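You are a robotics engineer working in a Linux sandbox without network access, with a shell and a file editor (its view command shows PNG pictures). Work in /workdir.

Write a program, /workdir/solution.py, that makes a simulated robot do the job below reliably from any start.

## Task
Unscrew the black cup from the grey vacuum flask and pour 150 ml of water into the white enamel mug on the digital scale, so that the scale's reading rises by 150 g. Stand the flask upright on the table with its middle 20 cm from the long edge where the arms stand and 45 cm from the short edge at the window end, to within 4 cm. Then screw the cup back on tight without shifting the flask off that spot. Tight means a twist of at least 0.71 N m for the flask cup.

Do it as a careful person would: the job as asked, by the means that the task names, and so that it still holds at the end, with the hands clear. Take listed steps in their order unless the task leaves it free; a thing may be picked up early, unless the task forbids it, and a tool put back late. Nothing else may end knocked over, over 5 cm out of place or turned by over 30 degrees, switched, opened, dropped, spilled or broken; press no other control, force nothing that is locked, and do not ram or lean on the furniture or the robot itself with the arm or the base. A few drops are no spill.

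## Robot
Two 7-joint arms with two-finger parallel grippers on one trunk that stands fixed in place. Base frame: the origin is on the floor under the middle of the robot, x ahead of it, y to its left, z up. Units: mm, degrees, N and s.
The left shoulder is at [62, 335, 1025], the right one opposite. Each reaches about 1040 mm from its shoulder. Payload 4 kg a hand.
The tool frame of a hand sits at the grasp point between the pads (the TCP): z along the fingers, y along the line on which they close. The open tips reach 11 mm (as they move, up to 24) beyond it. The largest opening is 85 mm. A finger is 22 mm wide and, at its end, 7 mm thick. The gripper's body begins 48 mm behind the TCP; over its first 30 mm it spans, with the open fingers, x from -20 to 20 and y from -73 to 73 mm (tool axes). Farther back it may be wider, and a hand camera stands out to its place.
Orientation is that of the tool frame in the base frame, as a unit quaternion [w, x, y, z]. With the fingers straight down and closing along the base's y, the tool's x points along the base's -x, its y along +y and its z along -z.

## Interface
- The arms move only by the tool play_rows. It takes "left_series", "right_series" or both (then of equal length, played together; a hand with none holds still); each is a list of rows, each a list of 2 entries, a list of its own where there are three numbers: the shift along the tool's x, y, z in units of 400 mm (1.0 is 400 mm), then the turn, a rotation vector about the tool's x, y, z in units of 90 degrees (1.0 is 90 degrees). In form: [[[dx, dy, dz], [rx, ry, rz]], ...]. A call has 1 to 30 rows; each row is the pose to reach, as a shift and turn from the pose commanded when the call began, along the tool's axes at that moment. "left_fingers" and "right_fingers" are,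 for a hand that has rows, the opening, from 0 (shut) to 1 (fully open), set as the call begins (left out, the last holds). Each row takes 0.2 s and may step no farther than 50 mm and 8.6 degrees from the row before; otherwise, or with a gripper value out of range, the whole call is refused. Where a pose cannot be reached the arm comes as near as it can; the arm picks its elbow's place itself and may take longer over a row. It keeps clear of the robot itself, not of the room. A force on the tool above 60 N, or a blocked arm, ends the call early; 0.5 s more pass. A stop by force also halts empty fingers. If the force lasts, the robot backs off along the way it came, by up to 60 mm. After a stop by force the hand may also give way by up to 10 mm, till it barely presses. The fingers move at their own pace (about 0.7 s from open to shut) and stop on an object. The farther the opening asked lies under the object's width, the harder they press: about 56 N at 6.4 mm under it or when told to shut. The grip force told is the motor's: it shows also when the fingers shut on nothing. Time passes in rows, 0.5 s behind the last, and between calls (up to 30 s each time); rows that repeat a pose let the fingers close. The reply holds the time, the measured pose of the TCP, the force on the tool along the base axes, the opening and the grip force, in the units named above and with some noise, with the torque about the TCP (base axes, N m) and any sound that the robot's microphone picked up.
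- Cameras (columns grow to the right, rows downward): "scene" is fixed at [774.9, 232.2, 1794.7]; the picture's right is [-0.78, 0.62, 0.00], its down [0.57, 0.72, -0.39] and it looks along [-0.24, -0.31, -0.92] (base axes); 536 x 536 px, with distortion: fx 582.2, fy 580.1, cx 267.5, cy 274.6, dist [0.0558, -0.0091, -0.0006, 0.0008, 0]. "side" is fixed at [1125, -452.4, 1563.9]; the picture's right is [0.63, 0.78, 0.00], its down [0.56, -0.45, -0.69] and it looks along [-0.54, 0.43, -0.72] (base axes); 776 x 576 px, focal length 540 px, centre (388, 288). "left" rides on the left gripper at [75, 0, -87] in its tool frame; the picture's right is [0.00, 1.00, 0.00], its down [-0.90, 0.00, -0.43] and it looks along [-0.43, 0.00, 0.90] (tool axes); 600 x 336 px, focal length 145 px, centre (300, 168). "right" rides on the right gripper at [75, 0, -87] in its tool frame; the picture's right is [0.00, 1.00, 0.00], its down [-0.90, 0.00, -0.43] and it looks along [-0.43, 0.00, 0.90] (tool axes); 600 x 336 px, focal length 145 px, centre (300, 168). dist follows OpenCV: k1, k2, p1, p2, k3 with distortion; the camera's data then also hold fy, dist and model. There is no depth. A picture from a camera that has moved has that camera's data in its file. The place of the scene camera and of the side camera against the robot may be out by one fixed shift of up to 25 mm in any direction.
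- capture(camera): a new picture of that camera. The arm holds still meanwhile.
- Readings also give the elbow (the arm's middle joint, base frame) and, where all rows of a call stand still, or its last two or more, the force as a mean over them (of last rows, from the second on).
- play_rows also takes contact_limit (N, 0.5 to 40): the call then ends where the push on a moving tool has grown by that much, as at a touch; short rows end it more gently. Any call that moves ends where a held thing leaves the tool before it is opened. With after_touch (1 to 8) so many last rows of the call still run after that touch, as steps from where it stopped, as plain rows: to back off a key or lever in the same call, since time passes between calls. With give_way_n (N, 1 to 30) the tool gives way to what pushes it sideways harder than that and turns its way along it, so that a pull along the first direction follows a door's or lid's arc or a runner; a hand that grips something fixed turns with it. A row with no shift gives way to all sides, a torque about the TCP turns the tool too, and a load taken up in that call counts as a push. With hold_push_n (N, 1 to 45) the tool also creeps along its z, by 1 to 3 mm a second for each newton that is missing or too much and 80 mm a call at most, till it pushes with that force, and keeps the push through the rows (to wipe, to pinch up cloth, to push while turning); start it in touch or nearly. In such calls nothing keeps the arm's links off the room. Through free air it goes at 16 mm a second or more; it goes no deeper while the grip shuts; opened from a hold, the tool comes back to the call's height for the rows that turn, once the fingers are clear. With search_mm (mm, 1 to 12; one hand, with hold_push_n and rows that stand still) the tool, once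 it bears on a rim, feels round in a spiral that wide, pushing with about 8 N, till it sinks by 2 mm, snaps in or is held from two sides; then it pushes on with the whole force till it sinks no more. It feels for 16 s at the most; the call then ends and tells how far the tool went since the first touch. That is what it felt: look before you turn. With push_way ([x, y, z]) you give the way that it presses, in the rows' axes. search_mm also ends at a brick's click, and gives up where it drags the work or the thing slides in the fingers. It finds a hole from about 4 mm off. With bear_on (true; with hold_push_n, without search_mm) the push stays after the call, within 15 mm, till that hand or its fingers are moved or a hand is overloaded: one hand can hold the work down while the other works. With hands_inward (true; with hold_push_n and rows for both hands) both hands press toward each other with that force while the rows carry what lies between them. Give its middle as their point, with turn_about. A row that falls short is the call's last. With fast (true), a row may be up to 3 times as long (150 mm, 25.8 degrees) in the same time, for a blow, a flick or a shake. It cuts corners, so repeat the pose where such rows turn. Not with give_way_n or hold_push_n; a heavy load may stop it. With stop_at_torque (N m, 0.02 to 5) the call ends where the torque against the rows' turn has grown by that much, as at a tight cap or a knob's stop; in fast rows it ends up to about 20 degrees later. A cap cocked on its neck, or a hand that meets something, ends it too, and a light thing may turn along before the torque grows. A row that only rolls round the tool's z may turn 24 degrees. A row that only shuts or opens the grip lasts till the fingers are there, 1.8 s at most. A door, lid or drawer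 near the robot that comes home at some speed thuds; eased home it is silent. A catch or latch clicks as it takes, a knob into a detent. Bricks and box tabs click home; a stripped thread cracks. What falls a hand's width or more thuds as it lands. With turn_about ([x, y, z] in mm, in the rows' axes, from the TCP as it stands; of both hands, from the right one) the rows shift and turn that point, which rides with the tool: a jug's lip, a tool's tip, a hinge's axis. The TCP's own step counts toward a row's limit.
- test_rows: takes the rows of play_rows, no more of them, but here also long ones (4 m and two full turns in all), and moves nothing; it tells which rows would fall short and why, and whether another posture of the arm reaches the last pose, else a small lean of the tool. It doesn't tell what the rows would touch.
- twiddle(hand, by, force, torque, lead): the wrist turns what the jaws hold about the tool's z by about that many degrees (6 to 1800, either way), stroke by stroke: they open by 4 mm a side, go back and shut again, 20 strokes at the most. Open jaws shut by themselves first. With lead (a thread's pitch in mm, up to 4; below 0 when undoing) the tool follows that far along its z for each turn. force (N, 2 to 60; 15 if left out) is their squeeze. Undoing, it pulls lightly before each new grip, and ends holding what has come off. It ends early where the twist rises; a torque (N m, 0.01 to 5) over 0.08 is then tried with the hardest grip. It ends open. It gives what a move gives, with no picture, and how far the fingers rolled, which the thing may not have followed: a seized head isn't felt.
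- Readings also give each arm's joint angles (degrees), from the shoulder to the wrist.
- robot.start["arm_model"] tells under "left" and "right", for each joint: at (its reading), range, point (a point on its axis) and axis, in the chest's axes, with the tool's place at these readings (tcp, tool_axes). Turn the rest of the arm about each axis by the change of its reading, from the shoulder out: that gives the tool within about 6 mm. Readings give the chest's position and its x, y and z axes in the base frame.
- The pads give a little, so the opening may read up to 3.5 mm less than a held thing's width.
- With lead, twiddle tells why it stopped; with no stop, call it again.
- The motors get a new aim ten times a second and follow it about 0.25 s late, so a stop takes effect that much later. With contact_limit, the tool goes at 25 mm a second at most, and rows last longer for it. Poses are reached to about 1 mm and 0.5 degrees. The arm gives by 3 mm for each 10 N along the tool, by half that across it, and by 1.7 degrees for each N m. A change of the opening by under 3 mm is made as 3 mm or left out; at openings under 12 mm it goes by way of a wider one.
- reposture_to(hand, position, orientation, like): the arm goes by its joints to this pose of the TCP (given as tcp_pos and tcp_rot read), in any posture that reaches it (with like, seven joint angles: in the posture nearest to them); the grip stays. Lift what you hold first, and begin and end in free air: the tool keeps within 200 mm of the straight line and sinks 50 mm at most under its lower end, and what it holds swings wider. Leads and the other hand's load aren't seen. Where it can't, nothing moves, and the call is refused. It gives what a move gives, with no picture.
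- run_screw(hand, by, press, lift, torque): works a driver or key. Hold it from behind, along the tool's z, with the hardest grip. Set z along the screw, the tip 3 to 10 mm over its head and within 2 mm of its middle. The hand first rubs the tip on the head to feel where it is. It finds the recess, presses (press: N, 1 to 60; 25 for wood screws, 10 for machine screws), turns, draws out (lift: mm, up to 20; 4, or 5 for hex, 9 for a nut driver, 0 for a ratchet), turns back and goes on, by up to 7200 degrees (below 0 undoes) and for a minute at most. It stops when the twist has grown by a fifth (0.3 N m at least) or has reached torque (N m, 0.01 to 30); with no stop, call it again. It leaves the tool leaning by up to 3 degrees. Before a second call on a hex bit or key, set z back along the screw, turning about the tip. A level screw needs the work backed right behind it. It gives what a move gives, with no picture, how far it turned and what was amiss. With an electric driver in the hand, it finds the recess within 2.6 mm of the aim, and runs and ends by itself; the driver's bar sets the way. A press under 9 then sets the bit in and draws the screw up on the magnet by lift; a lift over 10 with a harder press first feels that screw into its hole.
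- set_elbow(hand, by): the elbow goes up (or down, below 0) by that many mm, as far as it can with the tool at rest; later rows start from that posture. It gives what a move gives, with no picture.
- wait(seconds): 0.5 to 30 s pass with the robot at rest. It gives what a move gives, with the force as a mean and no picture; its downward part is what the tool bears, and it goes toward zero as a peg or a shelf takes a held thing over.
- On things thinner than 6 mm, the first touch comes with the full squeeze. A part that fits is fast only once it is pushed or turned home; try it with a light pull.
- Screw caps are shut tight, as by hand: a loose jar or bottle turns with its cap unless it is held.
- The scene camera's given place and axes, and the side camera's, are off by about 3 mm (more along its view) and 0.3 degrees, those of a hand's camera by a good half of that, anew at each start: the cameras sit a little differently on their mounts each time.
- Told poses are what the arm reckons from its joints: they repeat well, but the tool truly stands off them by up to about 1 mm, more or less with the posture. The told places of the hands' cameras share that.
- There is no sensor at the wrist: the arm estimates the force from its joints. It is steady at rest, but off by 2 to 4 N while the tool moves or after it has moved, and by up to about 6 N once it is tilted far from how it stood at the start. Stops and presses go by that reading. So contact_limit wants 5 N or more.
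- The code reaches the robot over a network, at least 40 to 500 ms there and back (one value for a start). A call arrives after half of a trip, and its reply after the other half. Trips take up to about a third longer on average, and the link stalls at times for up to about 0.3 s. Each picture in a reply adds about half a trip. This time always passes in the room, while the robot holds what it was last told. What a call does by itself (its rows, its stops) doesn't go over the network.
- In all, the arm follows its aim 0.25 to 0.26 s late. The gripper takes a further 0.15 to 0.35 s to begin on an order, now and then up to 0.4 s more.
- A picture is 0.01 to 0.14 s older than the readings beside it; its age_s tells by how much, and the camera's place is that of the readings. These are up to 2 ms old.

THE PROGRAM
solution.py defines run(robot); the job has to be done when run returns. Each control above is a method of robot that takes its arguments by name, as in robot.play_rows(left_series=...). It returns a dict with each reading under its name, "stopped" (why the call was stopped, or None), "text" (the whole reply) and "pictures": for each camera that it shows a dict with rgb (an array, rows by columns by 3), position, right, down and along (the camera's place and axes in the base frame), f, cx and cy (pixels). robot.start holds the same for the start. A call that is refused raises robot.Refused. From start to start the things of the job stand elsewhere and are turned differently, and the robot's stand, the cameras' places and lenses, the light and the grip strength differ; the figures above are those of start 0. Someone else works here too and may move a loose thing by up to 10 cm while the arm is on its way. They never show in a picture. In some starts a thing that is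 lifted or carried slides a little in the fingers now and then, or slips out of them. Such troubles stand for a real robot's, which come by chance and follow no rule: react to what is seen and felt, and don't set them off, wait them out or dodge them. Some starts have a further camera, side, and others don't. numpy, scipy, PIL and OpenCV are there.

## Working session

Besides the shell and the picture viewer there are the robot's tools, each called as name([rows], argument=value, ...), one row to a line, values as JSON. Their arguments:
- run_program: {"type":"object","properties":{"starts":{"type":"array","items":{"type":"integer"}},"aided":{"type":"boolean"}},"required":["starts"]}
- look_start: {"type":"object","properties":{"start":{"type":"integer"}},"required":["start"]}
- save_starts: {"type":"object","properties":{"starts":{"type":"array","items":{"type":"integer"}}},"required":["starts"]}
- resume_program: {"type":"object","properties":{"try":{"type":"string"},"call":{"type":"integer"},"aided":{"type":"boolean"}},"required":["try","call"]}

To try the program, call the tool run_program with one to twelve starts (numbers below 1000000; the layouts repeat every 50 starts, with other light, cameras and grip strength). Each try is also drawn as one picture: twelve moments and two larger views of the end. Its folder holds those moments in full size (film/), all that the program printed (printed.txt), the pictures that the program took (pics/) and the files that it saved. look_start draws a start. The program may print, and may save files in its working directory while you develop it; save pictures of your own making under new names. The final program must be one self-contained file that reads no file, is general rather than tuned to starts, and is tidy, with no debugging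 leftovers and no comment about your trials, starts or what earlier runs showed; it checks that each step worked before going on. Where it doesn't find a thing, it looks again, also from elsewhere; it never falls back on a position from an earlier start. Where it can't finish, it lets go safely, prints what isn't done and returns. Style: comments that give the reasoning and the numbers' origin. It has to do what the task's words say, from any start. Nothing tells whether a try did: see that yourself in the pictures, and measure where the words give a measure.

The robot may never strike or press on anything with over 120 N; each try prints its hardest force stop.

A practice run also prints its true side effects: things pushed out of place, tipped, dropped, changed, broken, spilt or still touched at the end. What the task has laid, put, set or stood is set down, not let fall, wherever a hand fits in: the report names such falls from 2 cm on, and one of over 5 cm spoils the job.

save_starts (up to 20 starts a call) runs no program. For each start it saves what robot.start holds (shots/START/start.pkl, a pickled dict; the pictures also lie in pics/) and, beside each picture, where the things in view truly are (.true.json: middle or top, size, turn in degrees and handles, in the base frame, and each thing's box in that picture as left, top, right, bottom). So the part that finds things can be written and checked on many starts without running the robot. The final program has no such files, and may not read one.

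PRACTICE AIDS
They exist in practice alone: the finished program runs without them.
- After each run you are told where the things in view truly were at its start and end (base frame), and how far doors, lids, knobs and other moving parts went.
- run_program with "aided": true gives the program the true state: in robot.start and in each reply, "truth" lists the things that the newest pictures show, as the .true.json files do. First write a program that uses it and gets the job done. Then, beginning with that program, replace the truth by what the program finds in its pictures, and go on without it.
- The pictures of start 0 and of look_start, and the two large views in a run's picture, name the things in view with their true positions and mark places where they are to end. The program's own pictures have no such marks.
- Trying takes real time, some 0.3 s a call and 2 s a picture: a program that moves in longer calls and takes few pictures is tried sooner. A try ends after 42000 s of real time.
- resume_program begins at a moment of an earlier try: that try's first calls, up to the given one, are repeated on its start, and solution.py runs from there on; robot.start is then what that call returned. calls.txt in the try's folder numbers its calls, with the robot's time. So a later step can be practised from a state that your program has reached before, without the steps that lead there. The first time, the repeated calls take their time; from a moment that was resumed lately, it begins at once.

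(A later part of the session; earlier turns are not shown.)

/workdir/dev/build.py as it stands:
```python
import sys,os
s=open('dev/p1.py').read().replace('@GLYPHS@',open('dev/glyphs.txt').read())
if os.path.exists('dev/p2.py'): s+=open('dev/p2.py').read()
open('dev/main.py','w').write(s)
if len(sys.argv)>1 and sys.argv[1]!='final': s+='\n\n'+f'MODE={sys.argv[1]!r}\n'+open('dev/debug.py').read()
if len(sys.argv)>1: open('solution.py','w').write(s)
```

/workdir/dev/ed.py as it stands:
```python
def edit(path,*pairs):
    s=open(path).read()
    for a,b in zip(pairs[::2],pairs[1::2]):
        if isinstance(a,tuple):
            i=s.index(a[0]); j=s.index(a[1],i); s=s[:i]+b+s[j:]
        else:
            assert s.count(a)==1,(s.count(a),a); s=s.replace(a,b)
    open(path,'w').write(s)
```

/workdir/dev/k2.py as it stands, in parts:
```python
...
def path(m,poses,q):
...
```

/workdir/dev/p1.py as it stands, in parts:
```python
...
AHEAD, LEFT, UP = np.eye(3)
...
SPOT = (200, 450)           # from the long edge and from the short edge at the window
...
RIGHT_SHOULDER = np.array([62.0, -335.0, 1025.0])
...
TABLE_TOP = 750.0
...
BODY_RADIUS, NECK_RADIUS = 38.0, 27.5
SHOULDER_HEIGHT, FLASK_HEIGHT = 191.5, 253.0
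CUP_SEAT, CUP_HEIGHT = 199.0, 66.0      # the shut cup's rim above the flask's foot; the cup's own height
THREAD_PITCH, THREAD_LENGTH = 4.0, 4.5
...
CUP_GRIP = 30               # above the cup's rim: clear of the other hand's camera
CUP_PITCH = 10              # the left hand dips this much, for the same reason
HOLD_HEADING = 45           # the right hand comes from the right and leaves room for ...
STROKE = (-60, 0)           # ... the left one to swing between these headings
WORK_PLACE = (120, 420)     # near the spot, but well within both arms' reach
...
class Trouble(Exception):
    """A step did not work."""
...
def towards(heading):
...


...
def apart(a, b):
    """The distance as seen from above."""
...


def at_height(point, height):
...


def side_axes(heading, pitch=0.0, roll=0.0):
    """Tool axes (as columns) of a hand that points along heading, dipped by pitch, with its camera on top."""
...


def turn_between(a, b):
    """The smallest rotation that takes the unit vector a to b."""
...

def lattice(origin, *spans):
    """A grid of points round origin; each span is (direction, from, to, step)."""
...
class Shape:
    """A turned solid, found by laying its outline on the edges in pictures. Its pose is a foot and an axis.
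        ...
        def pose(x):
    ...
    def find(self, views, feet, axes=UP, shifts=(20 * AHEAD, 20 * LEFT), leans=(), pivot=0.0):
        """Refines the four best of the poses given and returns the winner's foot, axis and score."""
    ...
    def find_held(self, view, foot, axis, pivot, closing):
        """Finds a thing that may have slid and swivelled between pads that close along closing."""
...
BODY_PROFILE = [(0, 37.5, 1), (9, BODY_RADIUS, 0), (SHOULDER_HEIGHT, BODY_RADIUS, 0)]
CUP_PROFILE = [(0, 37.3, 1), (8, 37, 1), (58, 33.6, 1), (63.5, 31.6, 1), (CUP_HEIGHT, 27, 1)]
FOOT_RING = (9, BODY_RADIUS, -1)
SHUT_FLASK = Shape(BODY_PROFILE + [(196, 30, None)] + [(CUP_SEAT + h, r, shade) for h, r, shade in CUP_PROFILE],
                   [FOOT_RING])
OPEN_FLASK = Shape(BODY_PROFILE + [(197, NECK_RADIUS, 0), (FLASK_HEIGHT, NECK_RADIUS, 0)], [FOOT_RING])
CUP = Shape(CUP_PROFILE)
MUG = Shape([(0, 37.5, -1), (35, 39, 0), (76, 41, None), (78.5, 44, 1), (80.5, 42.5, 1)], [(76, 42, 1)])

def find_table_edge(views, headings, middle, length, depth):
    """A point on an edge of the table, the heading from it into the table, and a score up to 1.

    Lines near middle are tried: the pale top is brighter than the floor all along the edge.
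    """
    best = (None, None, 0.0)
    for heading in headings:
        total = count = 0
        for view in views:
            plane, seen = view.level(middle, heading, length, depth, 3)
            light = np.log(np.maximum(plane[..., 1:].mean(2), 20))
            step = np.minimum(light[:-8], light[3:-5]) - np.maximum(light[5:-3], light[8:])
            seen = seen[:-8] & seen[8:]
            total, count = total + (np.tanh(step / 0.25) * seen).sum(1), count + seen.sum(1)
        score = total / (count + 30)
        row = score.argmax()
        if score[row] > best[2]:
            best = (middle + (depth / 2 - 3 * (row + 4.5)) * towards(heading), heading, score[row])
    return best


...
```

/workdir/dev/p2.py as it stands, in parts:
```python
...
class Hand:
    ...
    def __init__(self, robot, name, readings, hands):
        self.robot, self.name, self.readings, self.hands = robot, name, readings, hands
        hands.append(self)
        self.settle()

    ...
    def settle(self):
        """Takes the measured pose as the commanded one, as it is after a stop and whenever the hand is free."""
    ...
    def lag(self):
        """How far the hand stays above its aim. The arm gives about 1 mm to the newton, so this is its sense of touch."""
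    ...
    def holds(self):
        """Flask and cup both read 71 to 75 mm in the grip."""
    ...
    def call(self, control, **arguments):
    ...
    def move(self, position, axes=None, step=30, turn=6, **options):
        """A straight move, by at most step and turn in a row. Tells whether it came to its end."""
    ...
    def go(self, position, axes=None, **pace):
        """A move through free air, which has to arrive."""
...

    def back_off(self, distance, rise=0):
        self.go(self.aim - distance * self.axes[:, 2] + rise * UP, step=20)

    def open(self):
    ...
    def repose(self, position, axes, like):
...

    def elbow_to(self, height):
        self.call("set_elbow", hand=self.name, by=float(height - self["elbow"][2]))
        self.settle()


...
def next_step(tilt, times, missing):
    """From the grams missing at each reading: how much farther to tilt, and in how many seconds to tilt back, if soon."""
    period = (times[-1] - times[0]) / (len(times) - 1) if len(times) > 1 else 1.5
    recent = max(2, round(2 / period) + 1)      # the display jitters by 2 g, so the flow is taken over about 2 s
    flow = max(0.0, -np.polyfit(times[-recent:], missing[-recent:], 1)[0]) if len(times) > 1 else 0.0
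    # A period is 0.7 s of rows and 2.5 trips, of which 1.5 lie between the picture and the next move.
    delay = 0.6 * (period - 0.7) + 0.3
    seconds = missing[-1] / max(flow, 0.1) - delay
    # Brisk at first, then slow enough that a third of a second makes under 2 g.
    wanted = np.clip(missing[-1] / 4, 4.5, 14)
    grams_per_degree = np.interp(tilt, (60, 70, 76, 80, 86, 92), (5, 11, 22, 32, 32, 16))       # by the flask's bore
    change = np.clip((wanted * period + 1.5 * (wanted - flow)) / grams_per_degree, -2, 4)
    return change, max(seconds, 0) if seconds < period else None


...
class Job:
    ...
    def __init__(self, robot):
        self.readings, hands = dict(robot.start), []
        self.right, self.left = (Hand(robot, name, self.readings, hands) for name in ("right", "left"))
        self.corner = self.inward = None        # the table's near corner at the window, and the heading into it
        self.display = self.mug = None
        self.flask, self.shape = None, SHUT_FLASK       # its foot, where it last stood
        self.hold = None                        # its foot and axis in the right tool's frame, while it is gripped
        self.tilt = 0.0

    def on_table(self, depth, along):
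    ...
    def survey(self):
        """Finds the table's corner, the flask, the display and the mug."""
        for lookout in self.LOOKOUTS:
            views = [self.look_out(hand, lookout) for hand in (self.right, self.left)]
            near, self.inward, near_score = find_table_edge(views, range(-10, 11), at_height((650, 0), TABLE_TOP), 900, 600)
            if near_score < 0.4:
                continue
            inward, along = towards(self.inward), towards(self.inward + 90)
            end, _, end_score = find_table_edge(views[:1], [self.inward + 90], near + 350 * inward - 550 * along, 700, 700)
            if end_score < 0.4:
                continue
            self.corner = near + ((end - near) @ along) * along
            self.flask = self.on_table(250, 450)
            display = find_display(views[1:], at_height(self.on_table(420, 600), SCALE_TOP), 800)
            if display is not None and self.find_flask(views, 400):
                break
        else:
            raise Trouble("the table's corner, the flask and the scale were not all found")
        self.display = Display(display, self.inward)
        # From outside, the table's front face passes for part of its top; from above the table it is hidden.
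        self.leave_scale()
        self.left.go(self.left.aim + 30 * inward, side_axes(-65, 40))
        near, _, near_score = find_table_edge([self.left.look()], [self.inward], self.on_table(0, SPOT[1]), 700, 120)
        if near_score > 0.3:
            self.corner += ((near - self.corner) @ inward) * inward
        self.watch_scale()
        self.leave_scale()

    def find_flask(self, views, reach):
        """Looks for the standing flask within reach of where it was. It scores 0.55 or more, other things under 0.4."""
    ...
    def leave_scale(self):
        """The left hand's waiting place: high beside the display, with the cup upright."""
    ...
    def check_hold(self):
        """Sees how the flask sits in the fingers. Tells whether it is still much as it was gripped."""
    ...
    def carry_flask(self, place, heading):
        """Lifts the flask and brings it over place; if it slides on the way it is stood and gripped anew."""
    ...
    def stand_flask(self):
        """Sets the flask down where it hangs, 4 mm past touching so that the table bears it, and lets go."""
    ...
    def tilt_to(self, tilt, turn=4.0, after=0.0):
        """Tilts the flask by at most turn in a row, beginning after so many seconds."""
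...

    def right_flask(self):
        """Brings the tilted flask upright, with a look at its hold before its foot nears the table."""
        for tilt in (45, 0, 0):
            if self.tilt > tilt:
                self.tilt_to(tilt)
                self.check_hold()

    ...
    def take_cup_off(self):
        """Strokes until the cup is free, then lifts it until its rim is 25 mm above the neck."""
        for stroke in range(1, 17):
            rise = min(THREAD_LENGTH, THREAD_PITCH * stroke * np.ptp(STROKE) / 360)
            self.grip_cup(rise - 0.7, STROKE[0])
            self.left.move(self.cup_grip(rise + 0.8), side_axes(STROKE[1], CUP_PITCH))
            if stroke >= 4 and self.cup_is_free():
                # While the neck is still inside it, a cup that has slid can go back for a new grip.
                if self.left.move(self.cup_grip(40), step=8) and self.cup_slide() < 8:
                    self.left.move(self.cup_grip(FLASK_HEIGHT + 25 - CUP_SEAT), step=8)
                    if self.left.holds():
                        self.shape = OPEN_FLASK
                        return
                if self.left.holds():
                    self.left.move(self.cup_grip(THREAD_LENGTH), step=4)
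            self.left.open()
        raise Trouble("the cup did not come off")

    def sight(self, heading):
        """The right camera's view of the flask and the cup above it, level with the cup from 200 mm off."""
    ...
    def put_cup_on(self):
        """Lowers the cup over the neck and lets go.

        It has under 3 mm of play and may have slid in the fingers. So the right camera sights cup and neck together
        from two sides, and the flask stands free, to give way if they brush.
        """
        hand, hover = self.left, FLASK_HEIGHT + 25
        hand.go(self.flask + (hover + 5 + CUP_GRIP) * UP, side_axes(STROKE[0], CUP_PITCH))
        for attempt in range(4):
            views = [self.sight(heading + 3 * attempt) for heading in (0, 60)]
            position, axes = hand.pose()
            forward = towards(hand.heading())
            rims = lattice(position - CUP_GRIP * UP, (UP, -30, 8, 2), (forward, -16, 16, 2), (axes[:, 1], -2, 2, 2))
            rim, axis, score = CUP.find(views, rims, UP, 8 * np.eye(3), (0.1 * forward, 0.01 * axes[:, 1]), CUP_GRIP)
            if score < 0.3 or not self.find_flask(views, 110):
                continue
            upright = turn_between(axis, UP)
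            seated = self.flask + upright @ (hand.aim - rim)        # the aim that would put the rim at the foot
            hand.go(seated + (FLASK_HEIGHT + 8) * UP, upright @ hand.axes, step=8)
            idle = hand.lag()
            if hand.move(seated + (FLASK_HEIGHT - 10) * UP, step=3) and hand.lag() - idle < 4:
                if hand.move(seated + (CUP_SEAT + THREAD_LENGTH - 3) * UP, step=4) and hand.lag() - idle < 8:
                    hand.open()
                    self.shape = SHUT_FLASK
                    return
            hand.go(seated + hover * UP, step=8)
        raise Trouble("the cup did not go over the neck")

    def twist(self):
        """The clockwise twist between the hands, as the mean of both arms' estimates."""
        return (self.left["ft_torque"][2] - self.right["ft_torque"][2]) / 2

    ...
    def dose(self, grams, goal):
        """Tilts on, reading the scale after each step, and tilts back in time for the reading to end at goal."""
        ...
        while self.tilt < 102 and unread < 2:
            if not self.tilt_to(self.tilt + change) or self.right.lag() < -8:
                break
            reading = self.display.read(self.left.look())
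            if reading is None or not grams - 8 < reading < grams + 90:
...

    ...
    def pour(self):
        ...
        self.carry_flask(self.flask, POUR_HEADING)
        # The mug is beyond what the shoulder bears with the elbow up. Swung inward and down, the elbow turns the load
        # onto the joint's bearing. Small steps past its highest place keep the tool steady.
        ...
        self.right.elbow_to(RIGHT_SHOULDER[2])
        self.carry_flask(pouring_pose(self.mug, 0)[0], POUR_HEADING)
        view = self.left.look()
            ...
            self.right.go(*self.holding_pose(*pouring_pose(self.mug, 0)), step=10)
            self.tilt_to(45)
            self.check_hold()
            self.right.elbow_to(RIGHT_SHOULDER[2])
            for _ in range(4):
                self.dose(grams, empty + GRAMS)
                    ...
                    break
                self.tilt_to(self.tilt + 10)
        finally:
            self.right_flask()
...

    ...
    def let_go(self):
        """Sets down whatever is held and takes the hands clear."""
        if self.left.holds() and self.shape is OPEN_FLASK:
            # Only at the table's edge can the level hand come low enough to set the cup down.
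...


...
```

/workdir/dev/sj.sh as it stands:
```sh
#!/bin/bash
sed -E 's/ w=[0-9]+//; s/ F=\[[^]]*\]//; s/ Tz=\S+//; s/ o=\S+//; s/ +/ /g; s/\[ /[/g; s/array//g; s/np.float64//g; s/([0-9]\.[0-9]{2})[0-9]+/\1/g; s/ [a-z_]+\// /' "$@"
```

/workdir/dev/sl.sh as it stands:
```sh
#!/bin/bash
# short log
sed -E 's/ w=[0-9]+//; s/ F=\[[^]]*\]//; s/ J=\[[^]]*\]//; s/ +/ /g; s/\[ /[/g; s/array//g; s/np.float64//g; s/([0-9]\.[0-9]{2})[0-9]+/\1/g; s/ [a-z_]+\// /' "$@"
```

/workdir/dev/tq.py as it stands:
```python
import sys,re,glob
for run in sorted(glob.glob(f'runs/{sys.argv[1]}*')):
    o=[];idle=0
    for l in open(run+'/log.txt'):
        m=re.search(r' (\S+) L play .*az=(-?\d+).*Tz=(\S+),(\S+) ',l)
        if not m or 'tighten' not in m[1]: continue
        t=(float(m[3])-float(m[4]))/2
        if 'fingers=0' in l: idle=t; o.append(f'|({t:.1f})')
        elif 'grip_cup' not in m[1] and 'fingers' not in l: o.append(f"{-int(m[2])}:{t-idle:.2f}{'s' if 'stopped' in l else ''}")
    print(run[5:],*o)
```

```bash
cd /workdir; python3 - <<'E'
import sys; sys.path.insert(0,'dev')
from ed import edit
edit('dev/p1.py',"np.tanh(step / 0.25) * seen","np.tanh(np.maximum(step, 0) / 0.25) * seen",
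"CUP = Shape(CUP_PROFILE)\n","""NECK = Shape([(SHOULDER_HEIGHT, BODY_RADIUS, None)] + NECK_PROFILE)
CUP = Shape(CUP_PROFILE)
CUP_RIM = Shape([(0, 36.8, 1), (8, 36.7, 1), (18, 35.5, None), (58, 33.6, None)])
""",
"OPEN_FLASK = Shape(BODY_PROFILE + [(197, NECK_RADIUS, 0), (FLASK_HEIGHT, NECK_RADIUS, 0)], [FOOT_RING])","OPEN_FLASK = Shape(BODY_PROFILE + NECK_PROFILE, [FOOT_RING])",
"CUP_PROFILE = [","NECK_PROFILE = [(197, NECK_RADIUS, 0), (FLASK_HEIGHT, NECK_RADIUS, 0)]\nCUP_PROFILE = [",
"STROKE = (-60, 0) ","STROKE = (-55, -5)")
edit('dev/p2.py',
("    def elbow_to","        self.settle()"),'''    def elbow_to(self, height):
        self.call("set_elbow", hand=self.name, by=float(np.clip(height - self["elbow"][2], -400, 400)))
''',
"    def back_off(",'''    def go_exactly(self, position, axes):
        """Goes there, then trims the aim by the readings: friction leaves the arm up to 2 mm short."""
        self.go(self.aim + position - self.pose()[0], axes, step=8)
        for _ in range(3):
            if apart(position, self.pose()[0]) > 0.5:
                self.go(self.aim + position - self.pose()[0])

    def back_off(''',
"self.on_table(0, SPOT[1]), 700, 120)\n        if near_score > 0.3:","self.on_table(10, 500), 700, 90)\n        if near_score > 0.17:",
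("        hand, hover = self.left","    def twist"),
'''        hand, hover = self.left, FLASK_HEIGHT + 30 + CUP_GRIP
        axes = side_axes(STROKE[0], CUP_PITCH)
        for attempt in range(4):
            hand.go(at_height(hand.aim, TABLE_TOP + hover), step=8)
            hand.go(self.flask + hover * UP, axes)
            views = [self.sight(heading - 3 * attempt) for heading in (8, 65)]
            position, tool = hand.pose()
            rim, axis, score = CUP.find_held(views[1], position - CUP_GRIP * UP, UP, CUP_GRIP, tool[:, 1])
            if score < 0.35 or not self.find_flask(views, 110) or apart(self.flask, position) > 20:
                continue
            # Only rim and neck count: they lie close together in the pictures, so the camera's errors cancel.
            rim = CUP_RIM.find(views, lattice(rim, (tool[:, 1], -4, 4, 2)), axis, 8 * np.eye(3))[0]
            foot = NECK.find(views, [self.flask], UP, 8 * np.eye(3))[0]
            upright = turn_between(axis, UP)
            axes = upright @ hand.axes
            if self.lower_cup(foot + FLASK_HEIGHT * UP + upright @ (position - rim), axes):
                hand.open()
                self.shape = SHUT_FLASK
                return
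        raise Trouble("the cup did not go over the neck")

    def lower_cup(self, mouth, axes):
        """Lowers the cup onto the thread; with the TCP at mouth its rim meets the neck. If it lands there, taps round."""
        hand = self.left
        for offset in [0 * UP] + [1.7 * towards(heading) for heading in (90, 210, 330, 150, 270, 30)]:
            hand.go_exactly(mouth + offset + 5 * UP, axes)
            above, idle = hand.aim, hand.lag()
            if hand.move(above - 13 * UP, step=3) and hand.lag() - idle < 3.5:
                hand.move(above - (FLASK_HEIGHT + 8 - CUP_SEAT - THREAD_LENGTH) * UP, step=4)
                return hand.pose()[0][2] < mouth[2] - 30
            hand.go(above, step=7)
            if hand.lag() - idle > 3:       # still touching, so it has slid again
                break
        return False

''',
"It has under 3 mm of play","It has only 1.5 mm of play",
"        self.tilt = 0.0\n","        self.tilt, self.elbow_height = 0.0, None\n",
"    def right_flask(self):",'''    def brace(self):
        """Swings the right elbow inward and down, so that the shoulder bears the flask out over the mug."""
        hand = self.right
        position, axes = hand.aim, hand.axes
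        for _ in range(12):     # over its highest place in small steps, which keep the tool steady
            if hand["joint angles"][2] < 15:
                hand.repose(position, axes, np.add(hand["joint angles"], (8, 0, 15, 0, 0, 0, 0)))
        # Rolling the hand draws the elbow along, towards where the wrist would have to flip.
        if abs(hand["elbow"][2] - self.elbow_height) > 35:
            hand.elbow_to(self.elbow_height)

    def right_flask(self):''',
("        # The mug is beyond what","        self.carry_flask(pouring_pose"),
'''        self.elbow_height = np.interp(apart(self.mug, RIGHT_SHOULDER), (920, 970), (1070, 985))
        self.brace()
''',
("            self.tilt_to(45)\n","            for _ in range(4):"),
'''            for tilt in (15, 30, 45):
                self.tilt_to(tilt)
                self.brace()
            self.check_hold()
''',
'''            if not self.tilt_to(self.tilt + change) or self.right.lag() < -8:
                break
''','''            if len(missing) > 1 and missing[0] - missing[-1] < 3:       # nothing flows yet
                self.brace()
            if not self.tilt_to(self.tilt + change):
                break
            if self.right.lag() < -7:       # the shoulder gives way
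                self.elbow_height -= 50
                break
''',
"                self.tilt_to(self.tilt + 10)\n","                self.brace()\n                self.tilt_to(self.tilt + 10)\n",
"(times[-1] - times[0]) / (len(times) - 1) if","np.median(np.diff(times)) if",
"        for stroke in range(1, 17):","        for stroke in range(1, 19):",
"            if stroke >= 4 and","            if stroke >= 5 and",
("        if self.left.holds() and self.shape is OPEN_FLASK:","\n\ndef run"),
'''        keeps_cup = self.left.holds() and self.shape is OPEN_FLASK
        if self.flask is None:
            return
        if keeps_cup:
            self.left.go(at_height(self.left.aim, TABLE_TOP + 320), step=10)
            self.leave_scale()
        elif apart(self.left.aim, self.flask) < 100:
            self.left.open()
            self.left.back_off(130, 20)
        if self.hold is not None:
            self.stand_flask()
        if apart(self.right.aim, self.flask) < 100:
            self.right.back_off(140, 20)
        if keeps_cup:
            self.right.elbow_to(1500)
            self.right.go(self.flask + 250 * UP - 280 * towards(HOLD_HEADING), side_axes(HOLD_HEADING))
            # Only at the table's edge can the level hand come low enough to set the cup down.
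            place = self.on_table(42, SPOT[1] + 60) + CUP_GRIP * UP
            self.left.go(at_height(place, self.left.aim[2]), side_axes(self.inward - 15, CUP_PITCH))
            self.left.go(place - 3 * UP, step=10)
            self.left.open()
            self.left.back_off(130, 20)
''')
E
python3 dev/build.py wet; python3 -c "import solution"
```

```text
(no output)
```

run_program(starts=[0,2,3,4,6,7,12,14,17,22], aided=true)

```text
start 0: the program ran to its end; ended at 379 s after 259 calls; force stops 0; side effects: none; picture: runs/014_start0/film.png
truly, at the start (base frame, mm): vacuum flask middle [651.0, -82.0, 876.0], turned 178.0 degrees; enamel mug middle [818.0, 55.0, 808.0], turned -90.0 degrees; work table front top [760.0, -50.0, 750.0], turned -90.0 degrees; flask cup middle [651.0, -82.0, 982.0], turned 178.0 degrees
truly, at the end (base frame, mm): vacuum flask middle [800.0, -98.0, 876.0], turned 121.0 degrees; enamel mug middle [818.0, 55.0, 808.0], turned -90.0 degrees; work table front top [760.0, -50.0, 750.0], turned -90.0 degrees; flask cup middle [800.0, -98.0, 982.0], turned 174.0 degrees; marker pen middle [675.0, -370.0, 759.0], turned -70.0 degrees; digital scale tare button middle [714.0, 15.0, 769.0], slid to -0.0 (shut 0.0, open 2.0); rag middle [839.0, -380.0, 751.0], its own corners [[786.0, -307.0, 751.0], [795.0, -456.0, 751.0], [799.0, -459.0, 753.0], [786.0, -310.0, 753.0]], 53% lying open; pick-up magnet middle [710.0, -480.0, 785.0], turned -90.0 degrees; digital scale middle [800.0, 70.0, 759.0], turned -90.0 degrees; counting tub middle [1000.0, -250.0, 775.0], turned -87.0 degrees; reject tub middle [1000.0, -435.0, 775.0], turned -94.0 degrees
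truly, parts that move: digital scale tare button slides from 0 (shut) to 2 (open) mm: -0 at the start, -0 to -0 on the way, -0 at the end
The scale's reading rose by 149 g.
All done.

start 2: the program ran to its end; ended at 402 s after 247 calls; force stops 0; side effects: none; picture: runs/014_start2/film.png
truly, at the start (base frame, mm): vacuum flask middle [814.0, -278.0, 876.0], turned 41.0 degrees; enamel mug middle [868.0, 5.0, 808.0], turned -90.0 degrees; work table front top [810.0, -100.0, 750.0], turned -90.0 degrees; digital scale tare button middle [764.0, -35.0, 769.0], slid to -0.0 (shut 0.0, open 2.0)
truly, at the end (base frame, mm): vacuum flask middle [849.0, -147.0, 876.0], turned -7.0 degrees; enamel mug middle [868.0, 5.0, 808.0], turned -90.0 degrees; work table front top [810.0, -100.0, 750.0], turned -90.0 degrees; flask cup middle [849.0, -147.0, 982.0], turned 25.0 degrees; marker pen middle [725.0, -420.0, 759.0], turned -70.0 degrees; digital scale tare button middle [764.0, -35.0, 769.0], slid to -0.0 (shut 0.0, open 2.0); rag middle [889.0, -430.0, 751.0], its own corners [[836.0, -357.0, 751.0], [845.0, -506.0, 751.0], [849.0, -509.0, 753.0], [836.0, -360.0, 753.0]], 53% lying open; digital scale middle [850.0, 20.0, 759.0], turned -90.0 degrees; pick-up magnet middle [760.0, -530.0, 785.0], turned -90.0 degrees; counting tub middle [1050.0, -300.0, 775.0], turned -87.0 degrees; reject tub middle [1050.0, -485.0, 775.0], turned -94.0 degrees; heaped strip middle [982.0, 173.0, 755.0], turned 1.0 degrees; heaped strip middle [978.0, 185.0, 756.0], turned -38.0 degrees; heaped strip middle [985.0, 182.0, 751.0], turned -60.0 degrees; heaped strip middle [981.0, 192.0, 755.0], turned -48.0 degrees; heaped strip middle [990.0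, 184.0, 753.0], turned -38.0 degrees
truly, parts that move: digital scale tare button slides from 0 (shut) to 2 (open) mm: -0 at the start, -0 to -0 on the way, -0 at the end
The scale's reading rose by 147 g.
All done.

start 3: the program ran to its end; ended at 468 s after 246 calls; force stops 0; side effects: none; picture: runs/014_start3/film.png
truly, at the start (base frame, mm): vacuum flask middle [713.0, -160.0, 876.0], turned 133.0 degrees; enamel mug middle [868.0, 55.0, 808.0], turned -90.0 degrees; work table front top [810.0, -50.0, 750.0], turned -90.0 degrees; flask cup middle [713.0, -160.0, 982.0], turned 133.0 degrees
truly, at the end (base frame, mm): vacuum flask middle [848.0, -99.0, 876.0], turned 95.0 degrees; enamel mug middle [868.0, 55.0, 808.0], turned -90.0 degrees; work table front top [810.0, -50.0, 750.0], turned -90.0 degrees; flask cup middle [848.0, -99.0, 982.0], turned 124.0 degrees; marker pen middle [725.0, -370.0, 759.0], turned -70.0 degrees; digital scale tare button middle [764.0, 15.0, 769.0], slid to -0.0 (shut 0.0, open 2.0); rag middle [889.0, -380.0, 751.0], its own corners [[836.0, -307.0, 751.0], [845.0, -456.0, 751.0], [849.0, -459.0, 753.0], [836.0, -310.0, 753.0]], 53% lying open; digital scale middle [850.0, 70.0, 759.0], turned -90.0 degrees; pick-up magnet middle [760.0, -480.0, 785.0], turned -90.0 degrees; counting tub middle [1050.0, -250.0, 775.0], turned -87.0 degrees; reject tub middle [1050.0, -435.0, 775.0], turned -94.0 degrees; heaped strip middle [982.0, 223.0, 755.0], turned 1.0 degrees; heaped strip middle [978.0, 235.0, 756.0], turned -38.0 degrees; heaped strip middle [985.0, 232.0, 751.0], turned -60.0 degrees; heaped strip middle [981.0, 242.0, 755.0], turned -48.0 degrees; heaped strip middle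 [990.0, 234.0, 753.0], turned -38.0 degrees
truly, parts that move: digital scale tare button slides from 0 (shut) to 2 (open) mm: -0 at the start, -0 to -0 on the way, -0 at the end
The scale's reading rose by 157 g.
All done.

start 4: the program ran to its end; ended at 527 s after 252 calls; force stops 0; side effects: none; picture: runs/014_start4/film.png
truly, at the start (base frame, mm): vacuum flask middle [788.0, -190.0, 876.0], turned 10.0 degrees; enamel mug middle [918.0, 5.0, 808.0], turned -90.0 degrees; work table front top [860.0, -100.0, 750.0], turned -90.0 degrees
truly, at the end (base frame, mm): vacuum flask middle [893.0, -149.0, 876.0], turned -33.0 degrees; enamel mug middle [918.0, 5.0, 808.0], turned -90.0 degrees; work table front top [860.0, -100.0, 750.0], turned -90.0 degrees; flask cup middle [893.0, -149.0, 982.0], turned 4.0 degrees; marker pen middle [775.0, -420.0, 759.0], turned -70.0 degrees; digital scale tare button middle [814.0, -35.0, 769.0], slid to -0.0 (shut 0.0, open 2.0); rag middle [939.0, -430.0, 751.0], its own corners [[886.0, -357.0, 751.0], [895.0, -506.0, 751.0], [899.0, -509.0, 753.0], [886.0, -360.0, 753.0]], 53% lying open; digital scale middle [900.0, 20.0, 759.0], turned -90.0 degrees; pick-up magnet middle [810.0, -530.0, 785.0], turned -90.0 degrees; counting tub middle [1100.0, -300.0, 775.0], turned -87.0 degrees; reject tub middle [1100.0, -485.0, 775.0], turned -94.0 degrees
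truly, parts that move: digital scale tare button slides from 0 (shut) to 2 (open) mm: -0 at the start, -0 to -0 on the way, -0 at the end
The scale's reading rose by 152 g.
All done.

start 6: the program ran to its end; ended at 389 s after 248 calls; force stops 0; side effects: none; picture: runs/014_start6/film.png
truly, at the start (base frame, mm): vacuum flask middle [739.0, -291.0, 876.0], turned 95.0 degrees; enamel mug middle [918.0, 5.0, 808.0], turned -90.0 degrees; work table front top [860.0, -100.0, 750.0], turned -90.0 degrees; flask cup middle [739.0, -291.0, 982.0], turned 95.0 degrees
truly, at the end (base frame, mm): vacuum flask middle [901.0, -152.0, 876.0], turned 43.0 degrees; enamel mug middle [918.0, 5.0, 808.0], turned -90.0 degrees; work table front top [860.0, -100.0, 750.0], turned -90.0 degrees; flask cup middle [901.0, -152.0, 982.0], turned 75.0 degrees; marker pen middle [775.0, -420.0, 759.0], turned -70.0 degrees; digital scale tare button middle [814.0, -35.0, 769.0], slid to -0.0 (shut 0.0, open 2.0); rag middle [939.0, -430.0, 751.0], its own corners [[886.0, -357.0, 751.0], [895.0, -506.0, 751.0], [899.0, -509.0, 753.0], [886.0, -360.0, 753.0]], 53% lying open; pick-up magnet middle [810.0, -530.0, 785.0], turned -90.0 degrees; digital scale middle [900.0, 20.0, 759.0], turned -90.0 degrees; counting tub middle [1100.0, -300.0, 775.0], turned -87.0 degrees; reject tub middle [1100.0, -485.0, 775.0], turned -94.0 degrees; heaped strip middle [1032.0, 173.0, 755.0], turned 1.0 degrees
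truly, parts that move: digital scale tare button slides from 0 (shut) to 2 (open) mm: -0 at the start, -0 to -0 on the way, -0 at the end
The scale's reading rose by 150 g.
All done.

start 7: the program ran to its end; ended at 431 s after 263 calls; force stops 0; side effects: none; picture: runs/014_start7/film.png
truly, at the start (base frame, mm): vacuum flask middle [909.0, -118.0, 876.0], turned 14.0 degrees; enamel mug middle [868.0, 55.0, 808.0], turned -90.0 degrees; work table front top [810.0, -50.0, 750.0], turned -90.0 degrees
truly, at the end (base frame, mm): vacuum flask middle [848.0, -103.0, 876.0], turned -8.0 degrees; enamel mug middle [868.0, 55.0, 808.0], turned -90.0 degrees; work table front top [810.0, -50.0, 750.0], turned -90.0 degrees; flask cup middle [848.0, -103.0, 982.0], turned 34.0 degrees; marker pen middle [725.0, -370.0, 759.0], turned -70.0 degrees; digital scale tare button middle [764.0, 15.0, 769.0], slid to -0.0 (shut 0.0, open 2.0); rag middle [889.0, -380.0, 751.0], its own corners [[836.0, -307.0, 751.0], [845.0, -456.0, 751.0], [849.0, -459.0, 753.0], [836.0, -310.0, 753.0]], 53% lying open; digital scale middle [850.0, 70.0, 759.0], turned -90.0 degrees; pick-up magnet middle [760.0, -480.0, 785.0], turned -90.0 degrees; counting tub middle [1050.0, -250.0, 775.0], turned -87.0 degrees; reject tub middle [1050.0, -435.0, 775.0], turned -94.0 degrees; heaped strip middle [982.0, 223.0, 755.0], turned 1.0 degrees; heaped strip middle [978.0, 235.0, 756.0], turned -38.0 degrees; heaped strip middle [985.0, 232.0, 751.0], turned -60.0 degrees; heaped strip middle [981.0, 242.0, 755.0], turned -48.0 degrees; heaped strip middle [990.0, 234.0, 753.0], turned -38.0 degrees
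truly, parts that move: digital scale tare button slides from 0 (shut) to 2 (open) mm: -0 at the start, -0 to -0 on the way, -0 at the end
The scale's reading rose by 153 g.
All done.

start 12: the program ran to its end; ended at 409 s after 194 calls; force stops 0; side effects: none; picture: runs/014_start12/film.png
truly, at the start (base frame, mm): vacuum flask middle [980.0, -124.0, 876.0], turned 6.0 degrees; enamel mug middle [918.0, 55.0, 808.0], turned -90.0 degrees; work table front top [860.0, -50.0, 750.0], turned -90.0 degrees
truly, at the end (base frame, mm): vacuum flask middle [902.0, -107.0, 876.0], turned -35.0 degrees; enamel mug middle [918.0, 55.0, 808.0], turned -90.0 degrees; work table front top [860.0, -50.0, 750.0], turned -90.0 degrees; flask cup middle [902.0, -107.0, 982.0], turned 6.0 degrees; marker pen middle [775.0, -370.0, 759.0], turned -70.0 degrees; digital scale tare button middle [814.0, 15.0, 769.0], slid to -0.0 (shut 0.0, open 2.0); rag middle [939.0, -380.0, 751.0], its own corners [[886.0, -307.0, 751.0], [895.0, -456.0, 751.0], [899.0, -459.0, 753.0], [886.0, -310.0, 753.0]], 53% lying open; pick-up magnet middle [810.0, -480.0, 785.0], turned -90.0 degrees; digital scale middle [900.0, 70.0, 759.0], turned -90.0 degrees; counting tub middle [1100.0, -250.0, 775.0], turned -87.0 degrees; reject tub middle [1100.0, -435.0, 775.0], turned -94.0 degrees; heaped strip middle [1032.0, 223.0, 755.0], turned 1.0 degrees; heaped strip middle [1028.0, 235.0, 756.0], turned -38.0 degrees
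truly, parts that move: digital scale tare button slides from 0 (shut) to 2 (open) mm: -0 at the start, -0 to -0 on the way, -0 at the end
Could not pour 150 g: the scale's display could not be read, or the mug is not on the scale
Not done: pour 150 g

start 14: the program ran to its end; ended at 369 s after 257 calls; force stops 0; side effects: none; picture: runs/014_start14/film.png
truly, at the start (base frame, mm): vacuum flask middle [641.0, -88.0, 876.0], turned 60.0 degrees; enamel mug middle [818.0, 55.0, 808.0], turned -90.0 degrees; work table front top [760.0, -50.0, 750.0], turned -90.0 degrees; flask cup middle [641.0, -88.0, 982.0], turned 60.0 degrees
truly, at the end (base frame, mm): vacuum flask middle [802.0, -103.0, 876.0], turned 18.0 degrees; enamel mug middle [818.0, 55.0, 808.0], turned -90.0 degrees; work table front top [760.0, -50.0, 750.0], turned -90.0 degrees; flask cup middle [802.0, -103.0, 982.0], turned 62.0 degrees; marker pen middle [675.0, -370.0, 759.0], turned -70.0 degrees; digital scale tare button middle [714.0, 15.0, 769.0], slid to -0.0 (shut 0.0, open 2.0); rag middle [839.0, -380.0, 751.0], its own corners [[786.0, -307.0, 751.0], [795.0, -456.0, 751.0], [799.0, -459.0, 753.0], [786.0, -310.0, 753.0]], 53% lying open; pick-up magnet middle [710.0, -480.0, 785.0], turned -90.0 degrees; digital scale middle [800.0, 70.0, 759.0], turned -90.0 degrees; counting tub middle [1000.0, -250.0, 775.0], turned -87.0 degrees; reject tub middle [1000.0, -435.0, 775.0], turned -94.0 degrees
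truly, parts that move: digital scale tare button slides from 0 (shut) to 2 (open) mm: -0 at the start, -0 to -0 on the way, -0 at the end
The scale's reading rose by 151 g.
All done.

start 17: the program ran to its end; ended at 255 s after 186 calls; force stops 0; side effects: flask/cap is still touched; picture: runs/014_start17/film.png
truly, at the start (base frame, mm): vacuum flask middle [790.0, -77.0, 876.0], turned -144.0 degrees; enamel mug middle [918.0, 105.0, 808.0], turned -90.0 degrees; work table front top [860.0, 0.0, 750.0], turned -90.0 degrees
truly, at the end (base frame, mm): vacuum flask middle [902.0, -51.0, 876.0], turned -180.0 degrees; enamel mug middle [918.0, 105.0, 808.0], turned -90.0 degrees; work table front top [860.0, 0.0, 750.0], turned -90.0 degrees; flask cup middle [772.0, 236.0, 1068.0], turned -153.0 degrees; digital scale tare button middle [814.0, 65.0, 769.0], slid to -0.0 (shut 0.0, open 2.0); digital scale middle [900.0, 120.0, 759.0], turned -90.0 degrees; marker pen middle [775.0, -320.0, 759.0], turned -70.0 degrees; rag middle [939.0, -330.0, 751.0], its own corners [[886.0, -257.0, 751.0], [895.0, -406.0, 751.0], [899.0, -409.0, 753.0], [886.0, -260.0, 753.0]], 53% lying open; heaped strip middle [972.0, 355.0, 756.0], turned -54.0 degrees; heaped strip middle [938.0, 401.0, 758.0], turned -58.0 degrees; counting tub middle [1100.0, -200.0, 775.0], turned -87.0 degrees; heaped strip middle [978.0, 359.0, 758.0], turned -36.0 degrees; heaped strip middle [965.0, 381.0, 756.0], turned -30.0 degrees; heaped strip middle [978.0, 375.0, 760.0], turned -15.0 degrees; heaped strip middle [982.0, 364.0, 756.0], turned 56.0 degrees; heaped strip middle [973.0, 370.0, 751.0], turned -52.0 degrees
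truly, parts that move: digital scale tare button slides from 0 (shut) to 2 (open) mm: -0 at the start, -0 to -0 on the way, -0 at the end
The scale's reading rose by 148 g.
Could not screw the cup on tight: the right hand did not get to [ 853. -160.  970.]: out of reach
Could not take the hands clear: the right hand did not get to [ 706. -249. 1000.]: out of reach
Not done: screw the cup on tight

start 22: the program ran to its end; ended at 374 s after 254 calls; force stops 0; side effects: none; picture: runs/014_start22/film.png
truly, at the start (base frame, mm): vacuum flask middle [951.0, -204.0, 876.0], turned -82.0 degrees; enamel mug middle [918.0, 5.0, 808.0], turned -90.0 degrees; work table front top [860.0, -100.0, 750.0], turned -90.0 degrees
truly, at the end (base frame, mm): vacuum flask middle [903.0, -153.0, 876.0], turned -102.0 degrees; enamel mug middle [918.0, 5.0, 808.0], turned -90.0 degrees; work table front top [860.0, -100.0, 750.0], turned -90.0 degrees; flask cup middle [903.0, -153.0, 986.0], turned -66.0 degrees; digital scale tare button middle [814.0, -35.0, 769.0], slid to -0.0 (shut 0.0, open 2.0); digital scale middle [900.0, 20.0, 759.0], turned -90.0 degrees; marker pen middle [775.0, -420.0, 759.0], turned -70.0 degrees; rag middle [939.0, -430.0, 751.0], its own corners [[886.0, -357.0, 751.0], [895.0, -506.0, 751.0], [899.0, -509.0, 753.0], [886.0, -360.0, 753.0]], 53% lying open; pick-up magnet middle [810.0, -530.0, 785.0], turned -90.0 degrees; heaped strip middle [1032.0, 173.0, 755.0], turned 1.0 degrees; heaped strip middle [1028.0, 185.0, 756.0], turned -38.0 degrees; heaped strip middle [1035.0, 182.0, 751.0], turned -60.0 degrees; heaped strip middle [1031.0, 192.0, 755.0], turned -48.0 degrees; heaped strip middle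 [1040.0, 184.0, 753.0], turned -38.0 degrees; heaped strip middle [1044.0, 189.0, 760.0], turned -53.0 degrees; heaped strip middle [972.0, 255.0, 756.0], turned -54.0 degrees
truly, parts that move: digital scale tare button slides from 0 (shut) to 2 (open) mm: -0 at the start, -0 to -0 on the way, -0 at the end
The scale's reading rose by 150 g.
Could not screw the cup on tight: the flask could not be gripped
Not done: screw the cup on tight
```

```bash
cd /workdir; echo 12; grep -E "LOCK_ON|mug |WEIGH|FIND_DISP|READ" runs/014_start12/log.txt | tail -n +5 | dev/sl.sh | cut -c1-130 | head -24; echo 17; grep " R " runs/014_start17/log.txt | tail -8 | dev/sj.sh | cut -c1-220; echo 22; awk '/lower_cup/{c=1} c' runs/014_start22/log.txt | head -22 | dev/sj.sh | cut -c1-170
```

```text
12
 FIND_DISPLAY -> [814.5 65.5 768. ] 
 LOCK_ON -> True (([814. , 67.8, 768. ]), np.int64(0), 1.0, (np.float32(0.94), 140))
 FIND9 watch_scale mug [917.5 68.2 768. ] tilt=0.0 s=0.49 
 LOCK_ON -> False (([814., 67., 768.]), np.int64(0), 1.0, (np.float32(0.80), 140))
 FIND_DISPLAY -> None 
 LOCK_ON -> False (([814. , 69.2, 768. ]), np.int64(0), 1.0, (np.float32(0.73), 140))
 FIND84 watch_scale mug [868.8 199.7 768. ] tilt=0.0 s=0.17 
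 FIND_DISPLAY -> None 
 LOCK_ON -> False (([814. , 69.2, 768. ]), np.int64(0), 1.0, (np.float32(0.61), 140))
 FIND_DISPLAY -> None 
 LOCK_ON -> False (([814. , 69.2, 768. ]), np.int64(0), 1.0, (np.float32(0.57), 140))
 FIND94 watch_scale mug [827.8 51.5 768. ] tilt=0.0 s=0.14 
 FIND94 watch_scale mug [802.8 -80.2 768. ] tilt=0.0 s=0.18 
 FIND_DISPLAY -> None 
17
172 t=234.0 stand_flask R play p=[901.7 -51.1 862.4] dp=[-0.3 0.4 1.4] az=-0 J=[55 120 118 67 -133 10 4] e=811 right_fingers=1
173 t=235.4 stand_on_spot R play p=[841.3 -51.9 861.9] dp=[-0.7 -0.4 0.9] az=0 J=[62 126 120 80 -138 18 4] e=771
174 t=237.2 sight R play p=[781.3 -52.3 971. ] dp=[-0.7 -0.8 1. ] az=-0 J=[69 119 120 97 -142 32 20] e=818
176 t=241.0 stand_on_spot R set_ p=[781.3 -51.6 971.1] dp= az=0 J=[75 102 96 97 -172 23 70] e=934 by=400.0 !! right hand out of reach, approached as far as the arm can: row 1
180 t=248.0 sight R play p=[784.8 -67.3 969.3] dp=[0.1 0.2 -0.7] az=8 J=[69 109 104 102 -174 40 63] e=885
182 t=249.5 sight R play p=[793. -78.9 970.3] dp=[-59.9 80.7 0.3] az=15 J=[55 126 130 103 -175 52 36] e=773 !! right hand out of reach, approached as far as the arm can: row 2 (row 2: joint 2, 5 at its end (1 is at the s
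185 t=254.0 let_go R set_ p=[793.1 -78.5 970.4] dp= az=15 J=[55 126 130 103 -175 52 36] e=773 by=400.0 !! right hand out of reach, approached as far as the arm can: row 1
186 t=254.8 let_go R play p=[791.3 -81.9 972.4] dp=[85.7 166.9 -27.6] az=15 J=[54 126 130 104 -176 54 36] e=774 !! right hand out of reach, approached as far as the arm can: row 1 (row 1: joint 2, 5 at its end (1 is at t
22
183 t=264.4 lower_cup L play p=[903.7 -151.8 1039. ] dp=[0.9 0.8 2.1] az=-55 J=[8 88 -97 30 41 22 53] e=1047
184 t=265.3 lower_cup L play p=[904. -150.8 1038.6] dp=[0.8 1.4 2.1] az=-55 J=[8 88 -97 30 41 22 54] e=1047
185 t=266.1 lower_cup L play p=[903.9 -151.8 1038.3] dp=[0.6 1. 1.7] az=-55 J=[8 88 -97 29 41 22 54] e=1047
186 t=267.8 lower_cup L play p=[904. -152.4 1025.4] dp=[0.7 0.4 1.8] az=-55 J=[8 89 -97 30 41 22 55] e=1038
187 t=270.8 lower_cup L play p=[904.2 -152.4 984.4] dp=[0.9 0.4 5.3] az=-55 J=[7 93 -99 30 40 20 60] e=1011
188 t=272.9 put_cup_on L play p=[903.9 -152.8 984.1] dp=[0.6 -0. 5. ] az=-55 J=[7 93 -99 30 40 20 59] e=1011 left_fingers=1
189 t=274.4 grip_flask R play p=[831.3 -220.5 894.7] dp=[0.1 -0.6 -0.3] az=45 J=[-4 71 13 78 53 -80 -32] e=1158
 FIND190 find_flask shut [905.1 -149.5 750. ] tilt=0.0 s=0.50 err=[2.1 3.5 0.5] truetilt=0
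191 t=277.4 grip_flask R play p=[866.7 -188.4 864.4] dp=[0.4 -0. -0.6] az=45 J=[-2 77 11 67 51 -75 -34] e=1117
 FIND192 find_flask shut [902.1 -151.8 750. ] tilt=0.0 s=0.50 err=[-0.9 1.2 0.5] truetilt=0
193 t=279.4 grip_flask R play p=[902.5 -152. 864.7] dp=[0.4 -0.2 -0.3] az=45 J=[0 80 10 58 50 -69 -38] e=1095
 FIND194 find_flask shut [902.1 -151.8 750. ] tilt=0.0 s=0.40 err=[-0.9 1.2 0.5] truetilt=0
195 t=282.4 grip_flask R play p=[782.4 -272.2 969.5] dp=[0.5 -0.2 -0.5] az=45 J=[-9 60 15 89 59 -85 -34] e=1232
 FIND197 find_flask shut [906.1 -148.5 750. ] tilt=0.0 s=0.42 err=[3.1 4.5 0.5] truetilt=0
198 t=286.4 grip_flask R play p=[786.1 -268.5 945.3] dp=[0.3 0.2 0.3] az=45 J=[-8 64 15 87 58 -86 -32] e=1211
 FIND199 find_flask shut [906.3 -148.4 750. ] tilt=0.0 s=0.55 err=[3.3 4.6 0.5] truetilt=0
200 t=289.7 grip_flask R play p=[835.9 -219.2 894.8] dp=[0.3 -0.1 -0.2] az=45 J=[-4 72 12 76 53 -80 -33] e=1156
 FIND201 find_flask shut [905.2 -150. 750. ] tilt=0.0 s=0.52 err=[2.2 3. 0.5] truetilt=0
202 t=293.6 grip_flask R play p=[866.9 -188.9 864.6] dp=[0.6 -0. -0.4] az=45 J=[-2 77 11 67 51 -75 -34] e=1117
 FIND203 find_flask shut [902. -151.5 750. ] tilt=0.0 s=0.53 err=[-1. 1.5 0.5] truetilt=0
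204 t=295.4 grip_flask R play p=[902. -150.8 864. ] dp=[-0. 0.7 -1. ] az=45 J=[0 80 10 58 50 -68 -38] e=1096
 FIND205 find_flask shut [902. -151.4 750. ] tilt=0.0 s=0.41 err=[-1. 1.6 0.5] truetilt=0
```

```bash
cd /workdir; cat > dev/pp.py <<'E'
import sys,re,glob,numpy as np,cv2
def series(run):
    o=[];W=[]
    for l in open(run+'/log.txt'):
        m=re.search(r'NEXT_STEP -> \((.*), (.*)\) tilt=(\S+) t=(\S+) missing=(\S+)',l)
        if m:
            s=re.sub(r'np.float64|[()]','',m[2]); o.append([float(m[4]),float(m[3]),150-float(m[5]),np.nan if s=='None' else float(s)])
        m=re.search(r'WEIGH -> (\S+)',l)
        if m: W.append(float(m[1]))
    return np.array(o),np.array(W[1:])-(W[0] if W else 0)
if __name__=='__main__':
  for run in sorted(glob.glob(f'runs/{sys.argv[1]}*')):
    o,W=series(run)
    if not len(o): continue
    k=max(0,np.argmax(o[:,2]>3.5)-1); T=np.median(np.diff(o[:,0]))
    print(run[14:],f'T={T:.2f} dur={o[-1,0]-o[k,0]:.0f}',*[f'{a[1]:.1f}:{a[2]:.0f}'+('' if np.isnan(a[3]) else f'(cut {a[3]:.1f})') for a in (o[k:] if len(sys.argv)>2 else np.vstack([o[k:k+1],o[-5:]]))],'->',W.round(1))
E
python3 dev/pp.py 014 all; python3 dev/tq.py 014 | sed -E 's/(\|\(\S+\) 5[45]:-?0\.[0-3][0-9] )+/.. /g'; grep -c "lower_cup L" runs/014*/log.txt | tr '\n' ' '
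```

```text
0 T=1.05 dur=13 80.5:0 81.6:13 82.5:16 83.4:27 84.2:36 84.9:49 85.5:68 86.0:89 86.2:103 86.4:117 86.4:127 86.3:135 86.3:141(cut 0.8) -> [149.3]
14 T=1.10 dur=21 81.8:0 83.0:5 84.0:21 84.7:27 85.4:33 86.2:48 86.9:69 87.3:87 87.6:102 87.8:115 87.9:126 87.8:135(cut 1.0) 85.8:145 86.2:145 86.6:147 86.9:147 87.3:150(cut 0.0) -> [145. 151.]
17 T=1.00 dur=11 80.4:2 81.5:9 82.3:18 83.0:27 83.7:37 84.3:56 84.7:70 85.1:83 85.5:97 85.9:112 86.0:123 85.8:137(cut 0.5) -> [148.]
2 T=1.10 dur=11 83.0:3 84.1:16 84.9:25 85.6:36 86.3:53 87.0:80 87.5:92 88.1:106 88.5:123 88.4:139(cut 0.2) -> [147.]
22 T=1.10 dur=16 80.7:0 81.8:13 82.7:23 83.3:26 84.2:35 85.0:54 85.5:71 85.9:87 86.4:102 86.7:118 86.6:133(cut 0.6) 84.6:147 85.1:149(cut 0.0) -> [143. 150.]
3 T=1.90 dur=28 78.1:0 79.8:12 81.0:34 82.0:37 83.4:63 84.2:97 84.8:120(cut 1.5) 82.8:144 83.3:145 83.7:146 84.2:147 84.6:152(cut 0.0) -> [139.7 157. ]
4 T=2.10 dur=28 78.3:1 80.1:19 81.3:26 82.7:49 83.7:73 84.8:106(cut 1.5) 82.8:136 83.2:137 83.7:138 84.2:141 84.6:145(cut 1.7) -> [133. 152.]
6 T=1.10 dur=14 81.8:2 82.9:15 83.7:29 84.4:39 85.2:50 85.9:83 86.3:94 86.7:109 87.0:123 86.8:132 86.7:138 86.8:142 86.9:145(cut 1.0) -> [150.]
7 T=1.30 dur=20 81.3:3 82.5:21 83.3:29 84.0:40 84.9:62 85.5:81 86.1:99 86.6:119 86.6:132(cut 0.7) 84.6:144 85.0:145 85.3:147 85.7:148(cut 1.1) -> [143. 153.]
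014_start0 .. |(0.1) 38:-0.39s 40:0.52 42:0.76 44:0.84 46:0.80 48:0.76 49:0.90 51:1.06 53:1.11 |(0.1) 6:-0.45s 8:1.02 9:1.16 11:1.22 13:1.28
014_start12 .. |(-0.2) 56:-0.13 .. |(-0.3) 48:-0.43s 49:0.57 50:0.73 52:0.91 |(-0.4) 6:0.05s 8:0.76 9:1.21 10:1.14 13:1.21 15:1.04 17:0.68 20:0.47 21:0.76 23:1.06 24:1.18 26:1.04 28:1.22 30:1.54
014_start14 .. |(-0.2) 45:-0.55s 46:0.02 49:0.65 50:0.92 52:0.85 |(-0.2) 5:-1.14s 7:0.03 9:0.69 11:0.80 13:1.05 14:1.04 16:1.06 18:1.14 20:1.36
014_start17
014_start2 .. |(0.5) 24:-0.47s 26:0.29 28:0.69 30:0.84 31:0.88 33:1.05 35:1.09 37:1.11 39:1.28 41:1.28
014_start22
014_start3 .. |(-0.0) 54:-0.27s 56:0.64 |(0.1) 8:-0.90s 9:0.30 12:0.58 14:0.35 16:0.66 18:0.91 20:0.90 22:0.84 24:0.99 26:1.03 28:0.99 30:1.40 31:1.39
014_start4 .. |(0.3) 54:-0.13s |(0.1) 11:-0.24s 13:0.59 14:0.91 16:1.02 17:0.87 20:1.33 21:1.50
014_start6 .. |(0.1) 55:0.41 .. |(0.4) 54:-0.50s 55:0.47 |(0.4) 8:-0.68s 9:0.04 12:0.68 14:0.84 15:0.84 17:1.10 19:0.91 21:1.18 23:1.26 25:1.29
014_start7 .. |(0.1) 53:-0.68s 54:-0.02 |(0.1) 7:-0.90s 9:0.12 11:0.46 13:0.58 15:0.43 17:0.83 18:0.95 20:1.09 22:1.24 24:1.11 26:1.15 28:1.19 30:1.09 31:1.51
runs/014_start0/log.txt:3 runs/014_start12/log.txt:3 runs/014_start14/log.txt:3 runs/014_start17/log.txt:0 runs/014_start2/log.txt:6 runs/014_start22/log.txt:5 runs/014_start3/log.txt:3 runs/014_start4/log.txt:3 runs/014_start6/log.txt:4 runs/014_start7/log.txt:4 
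```

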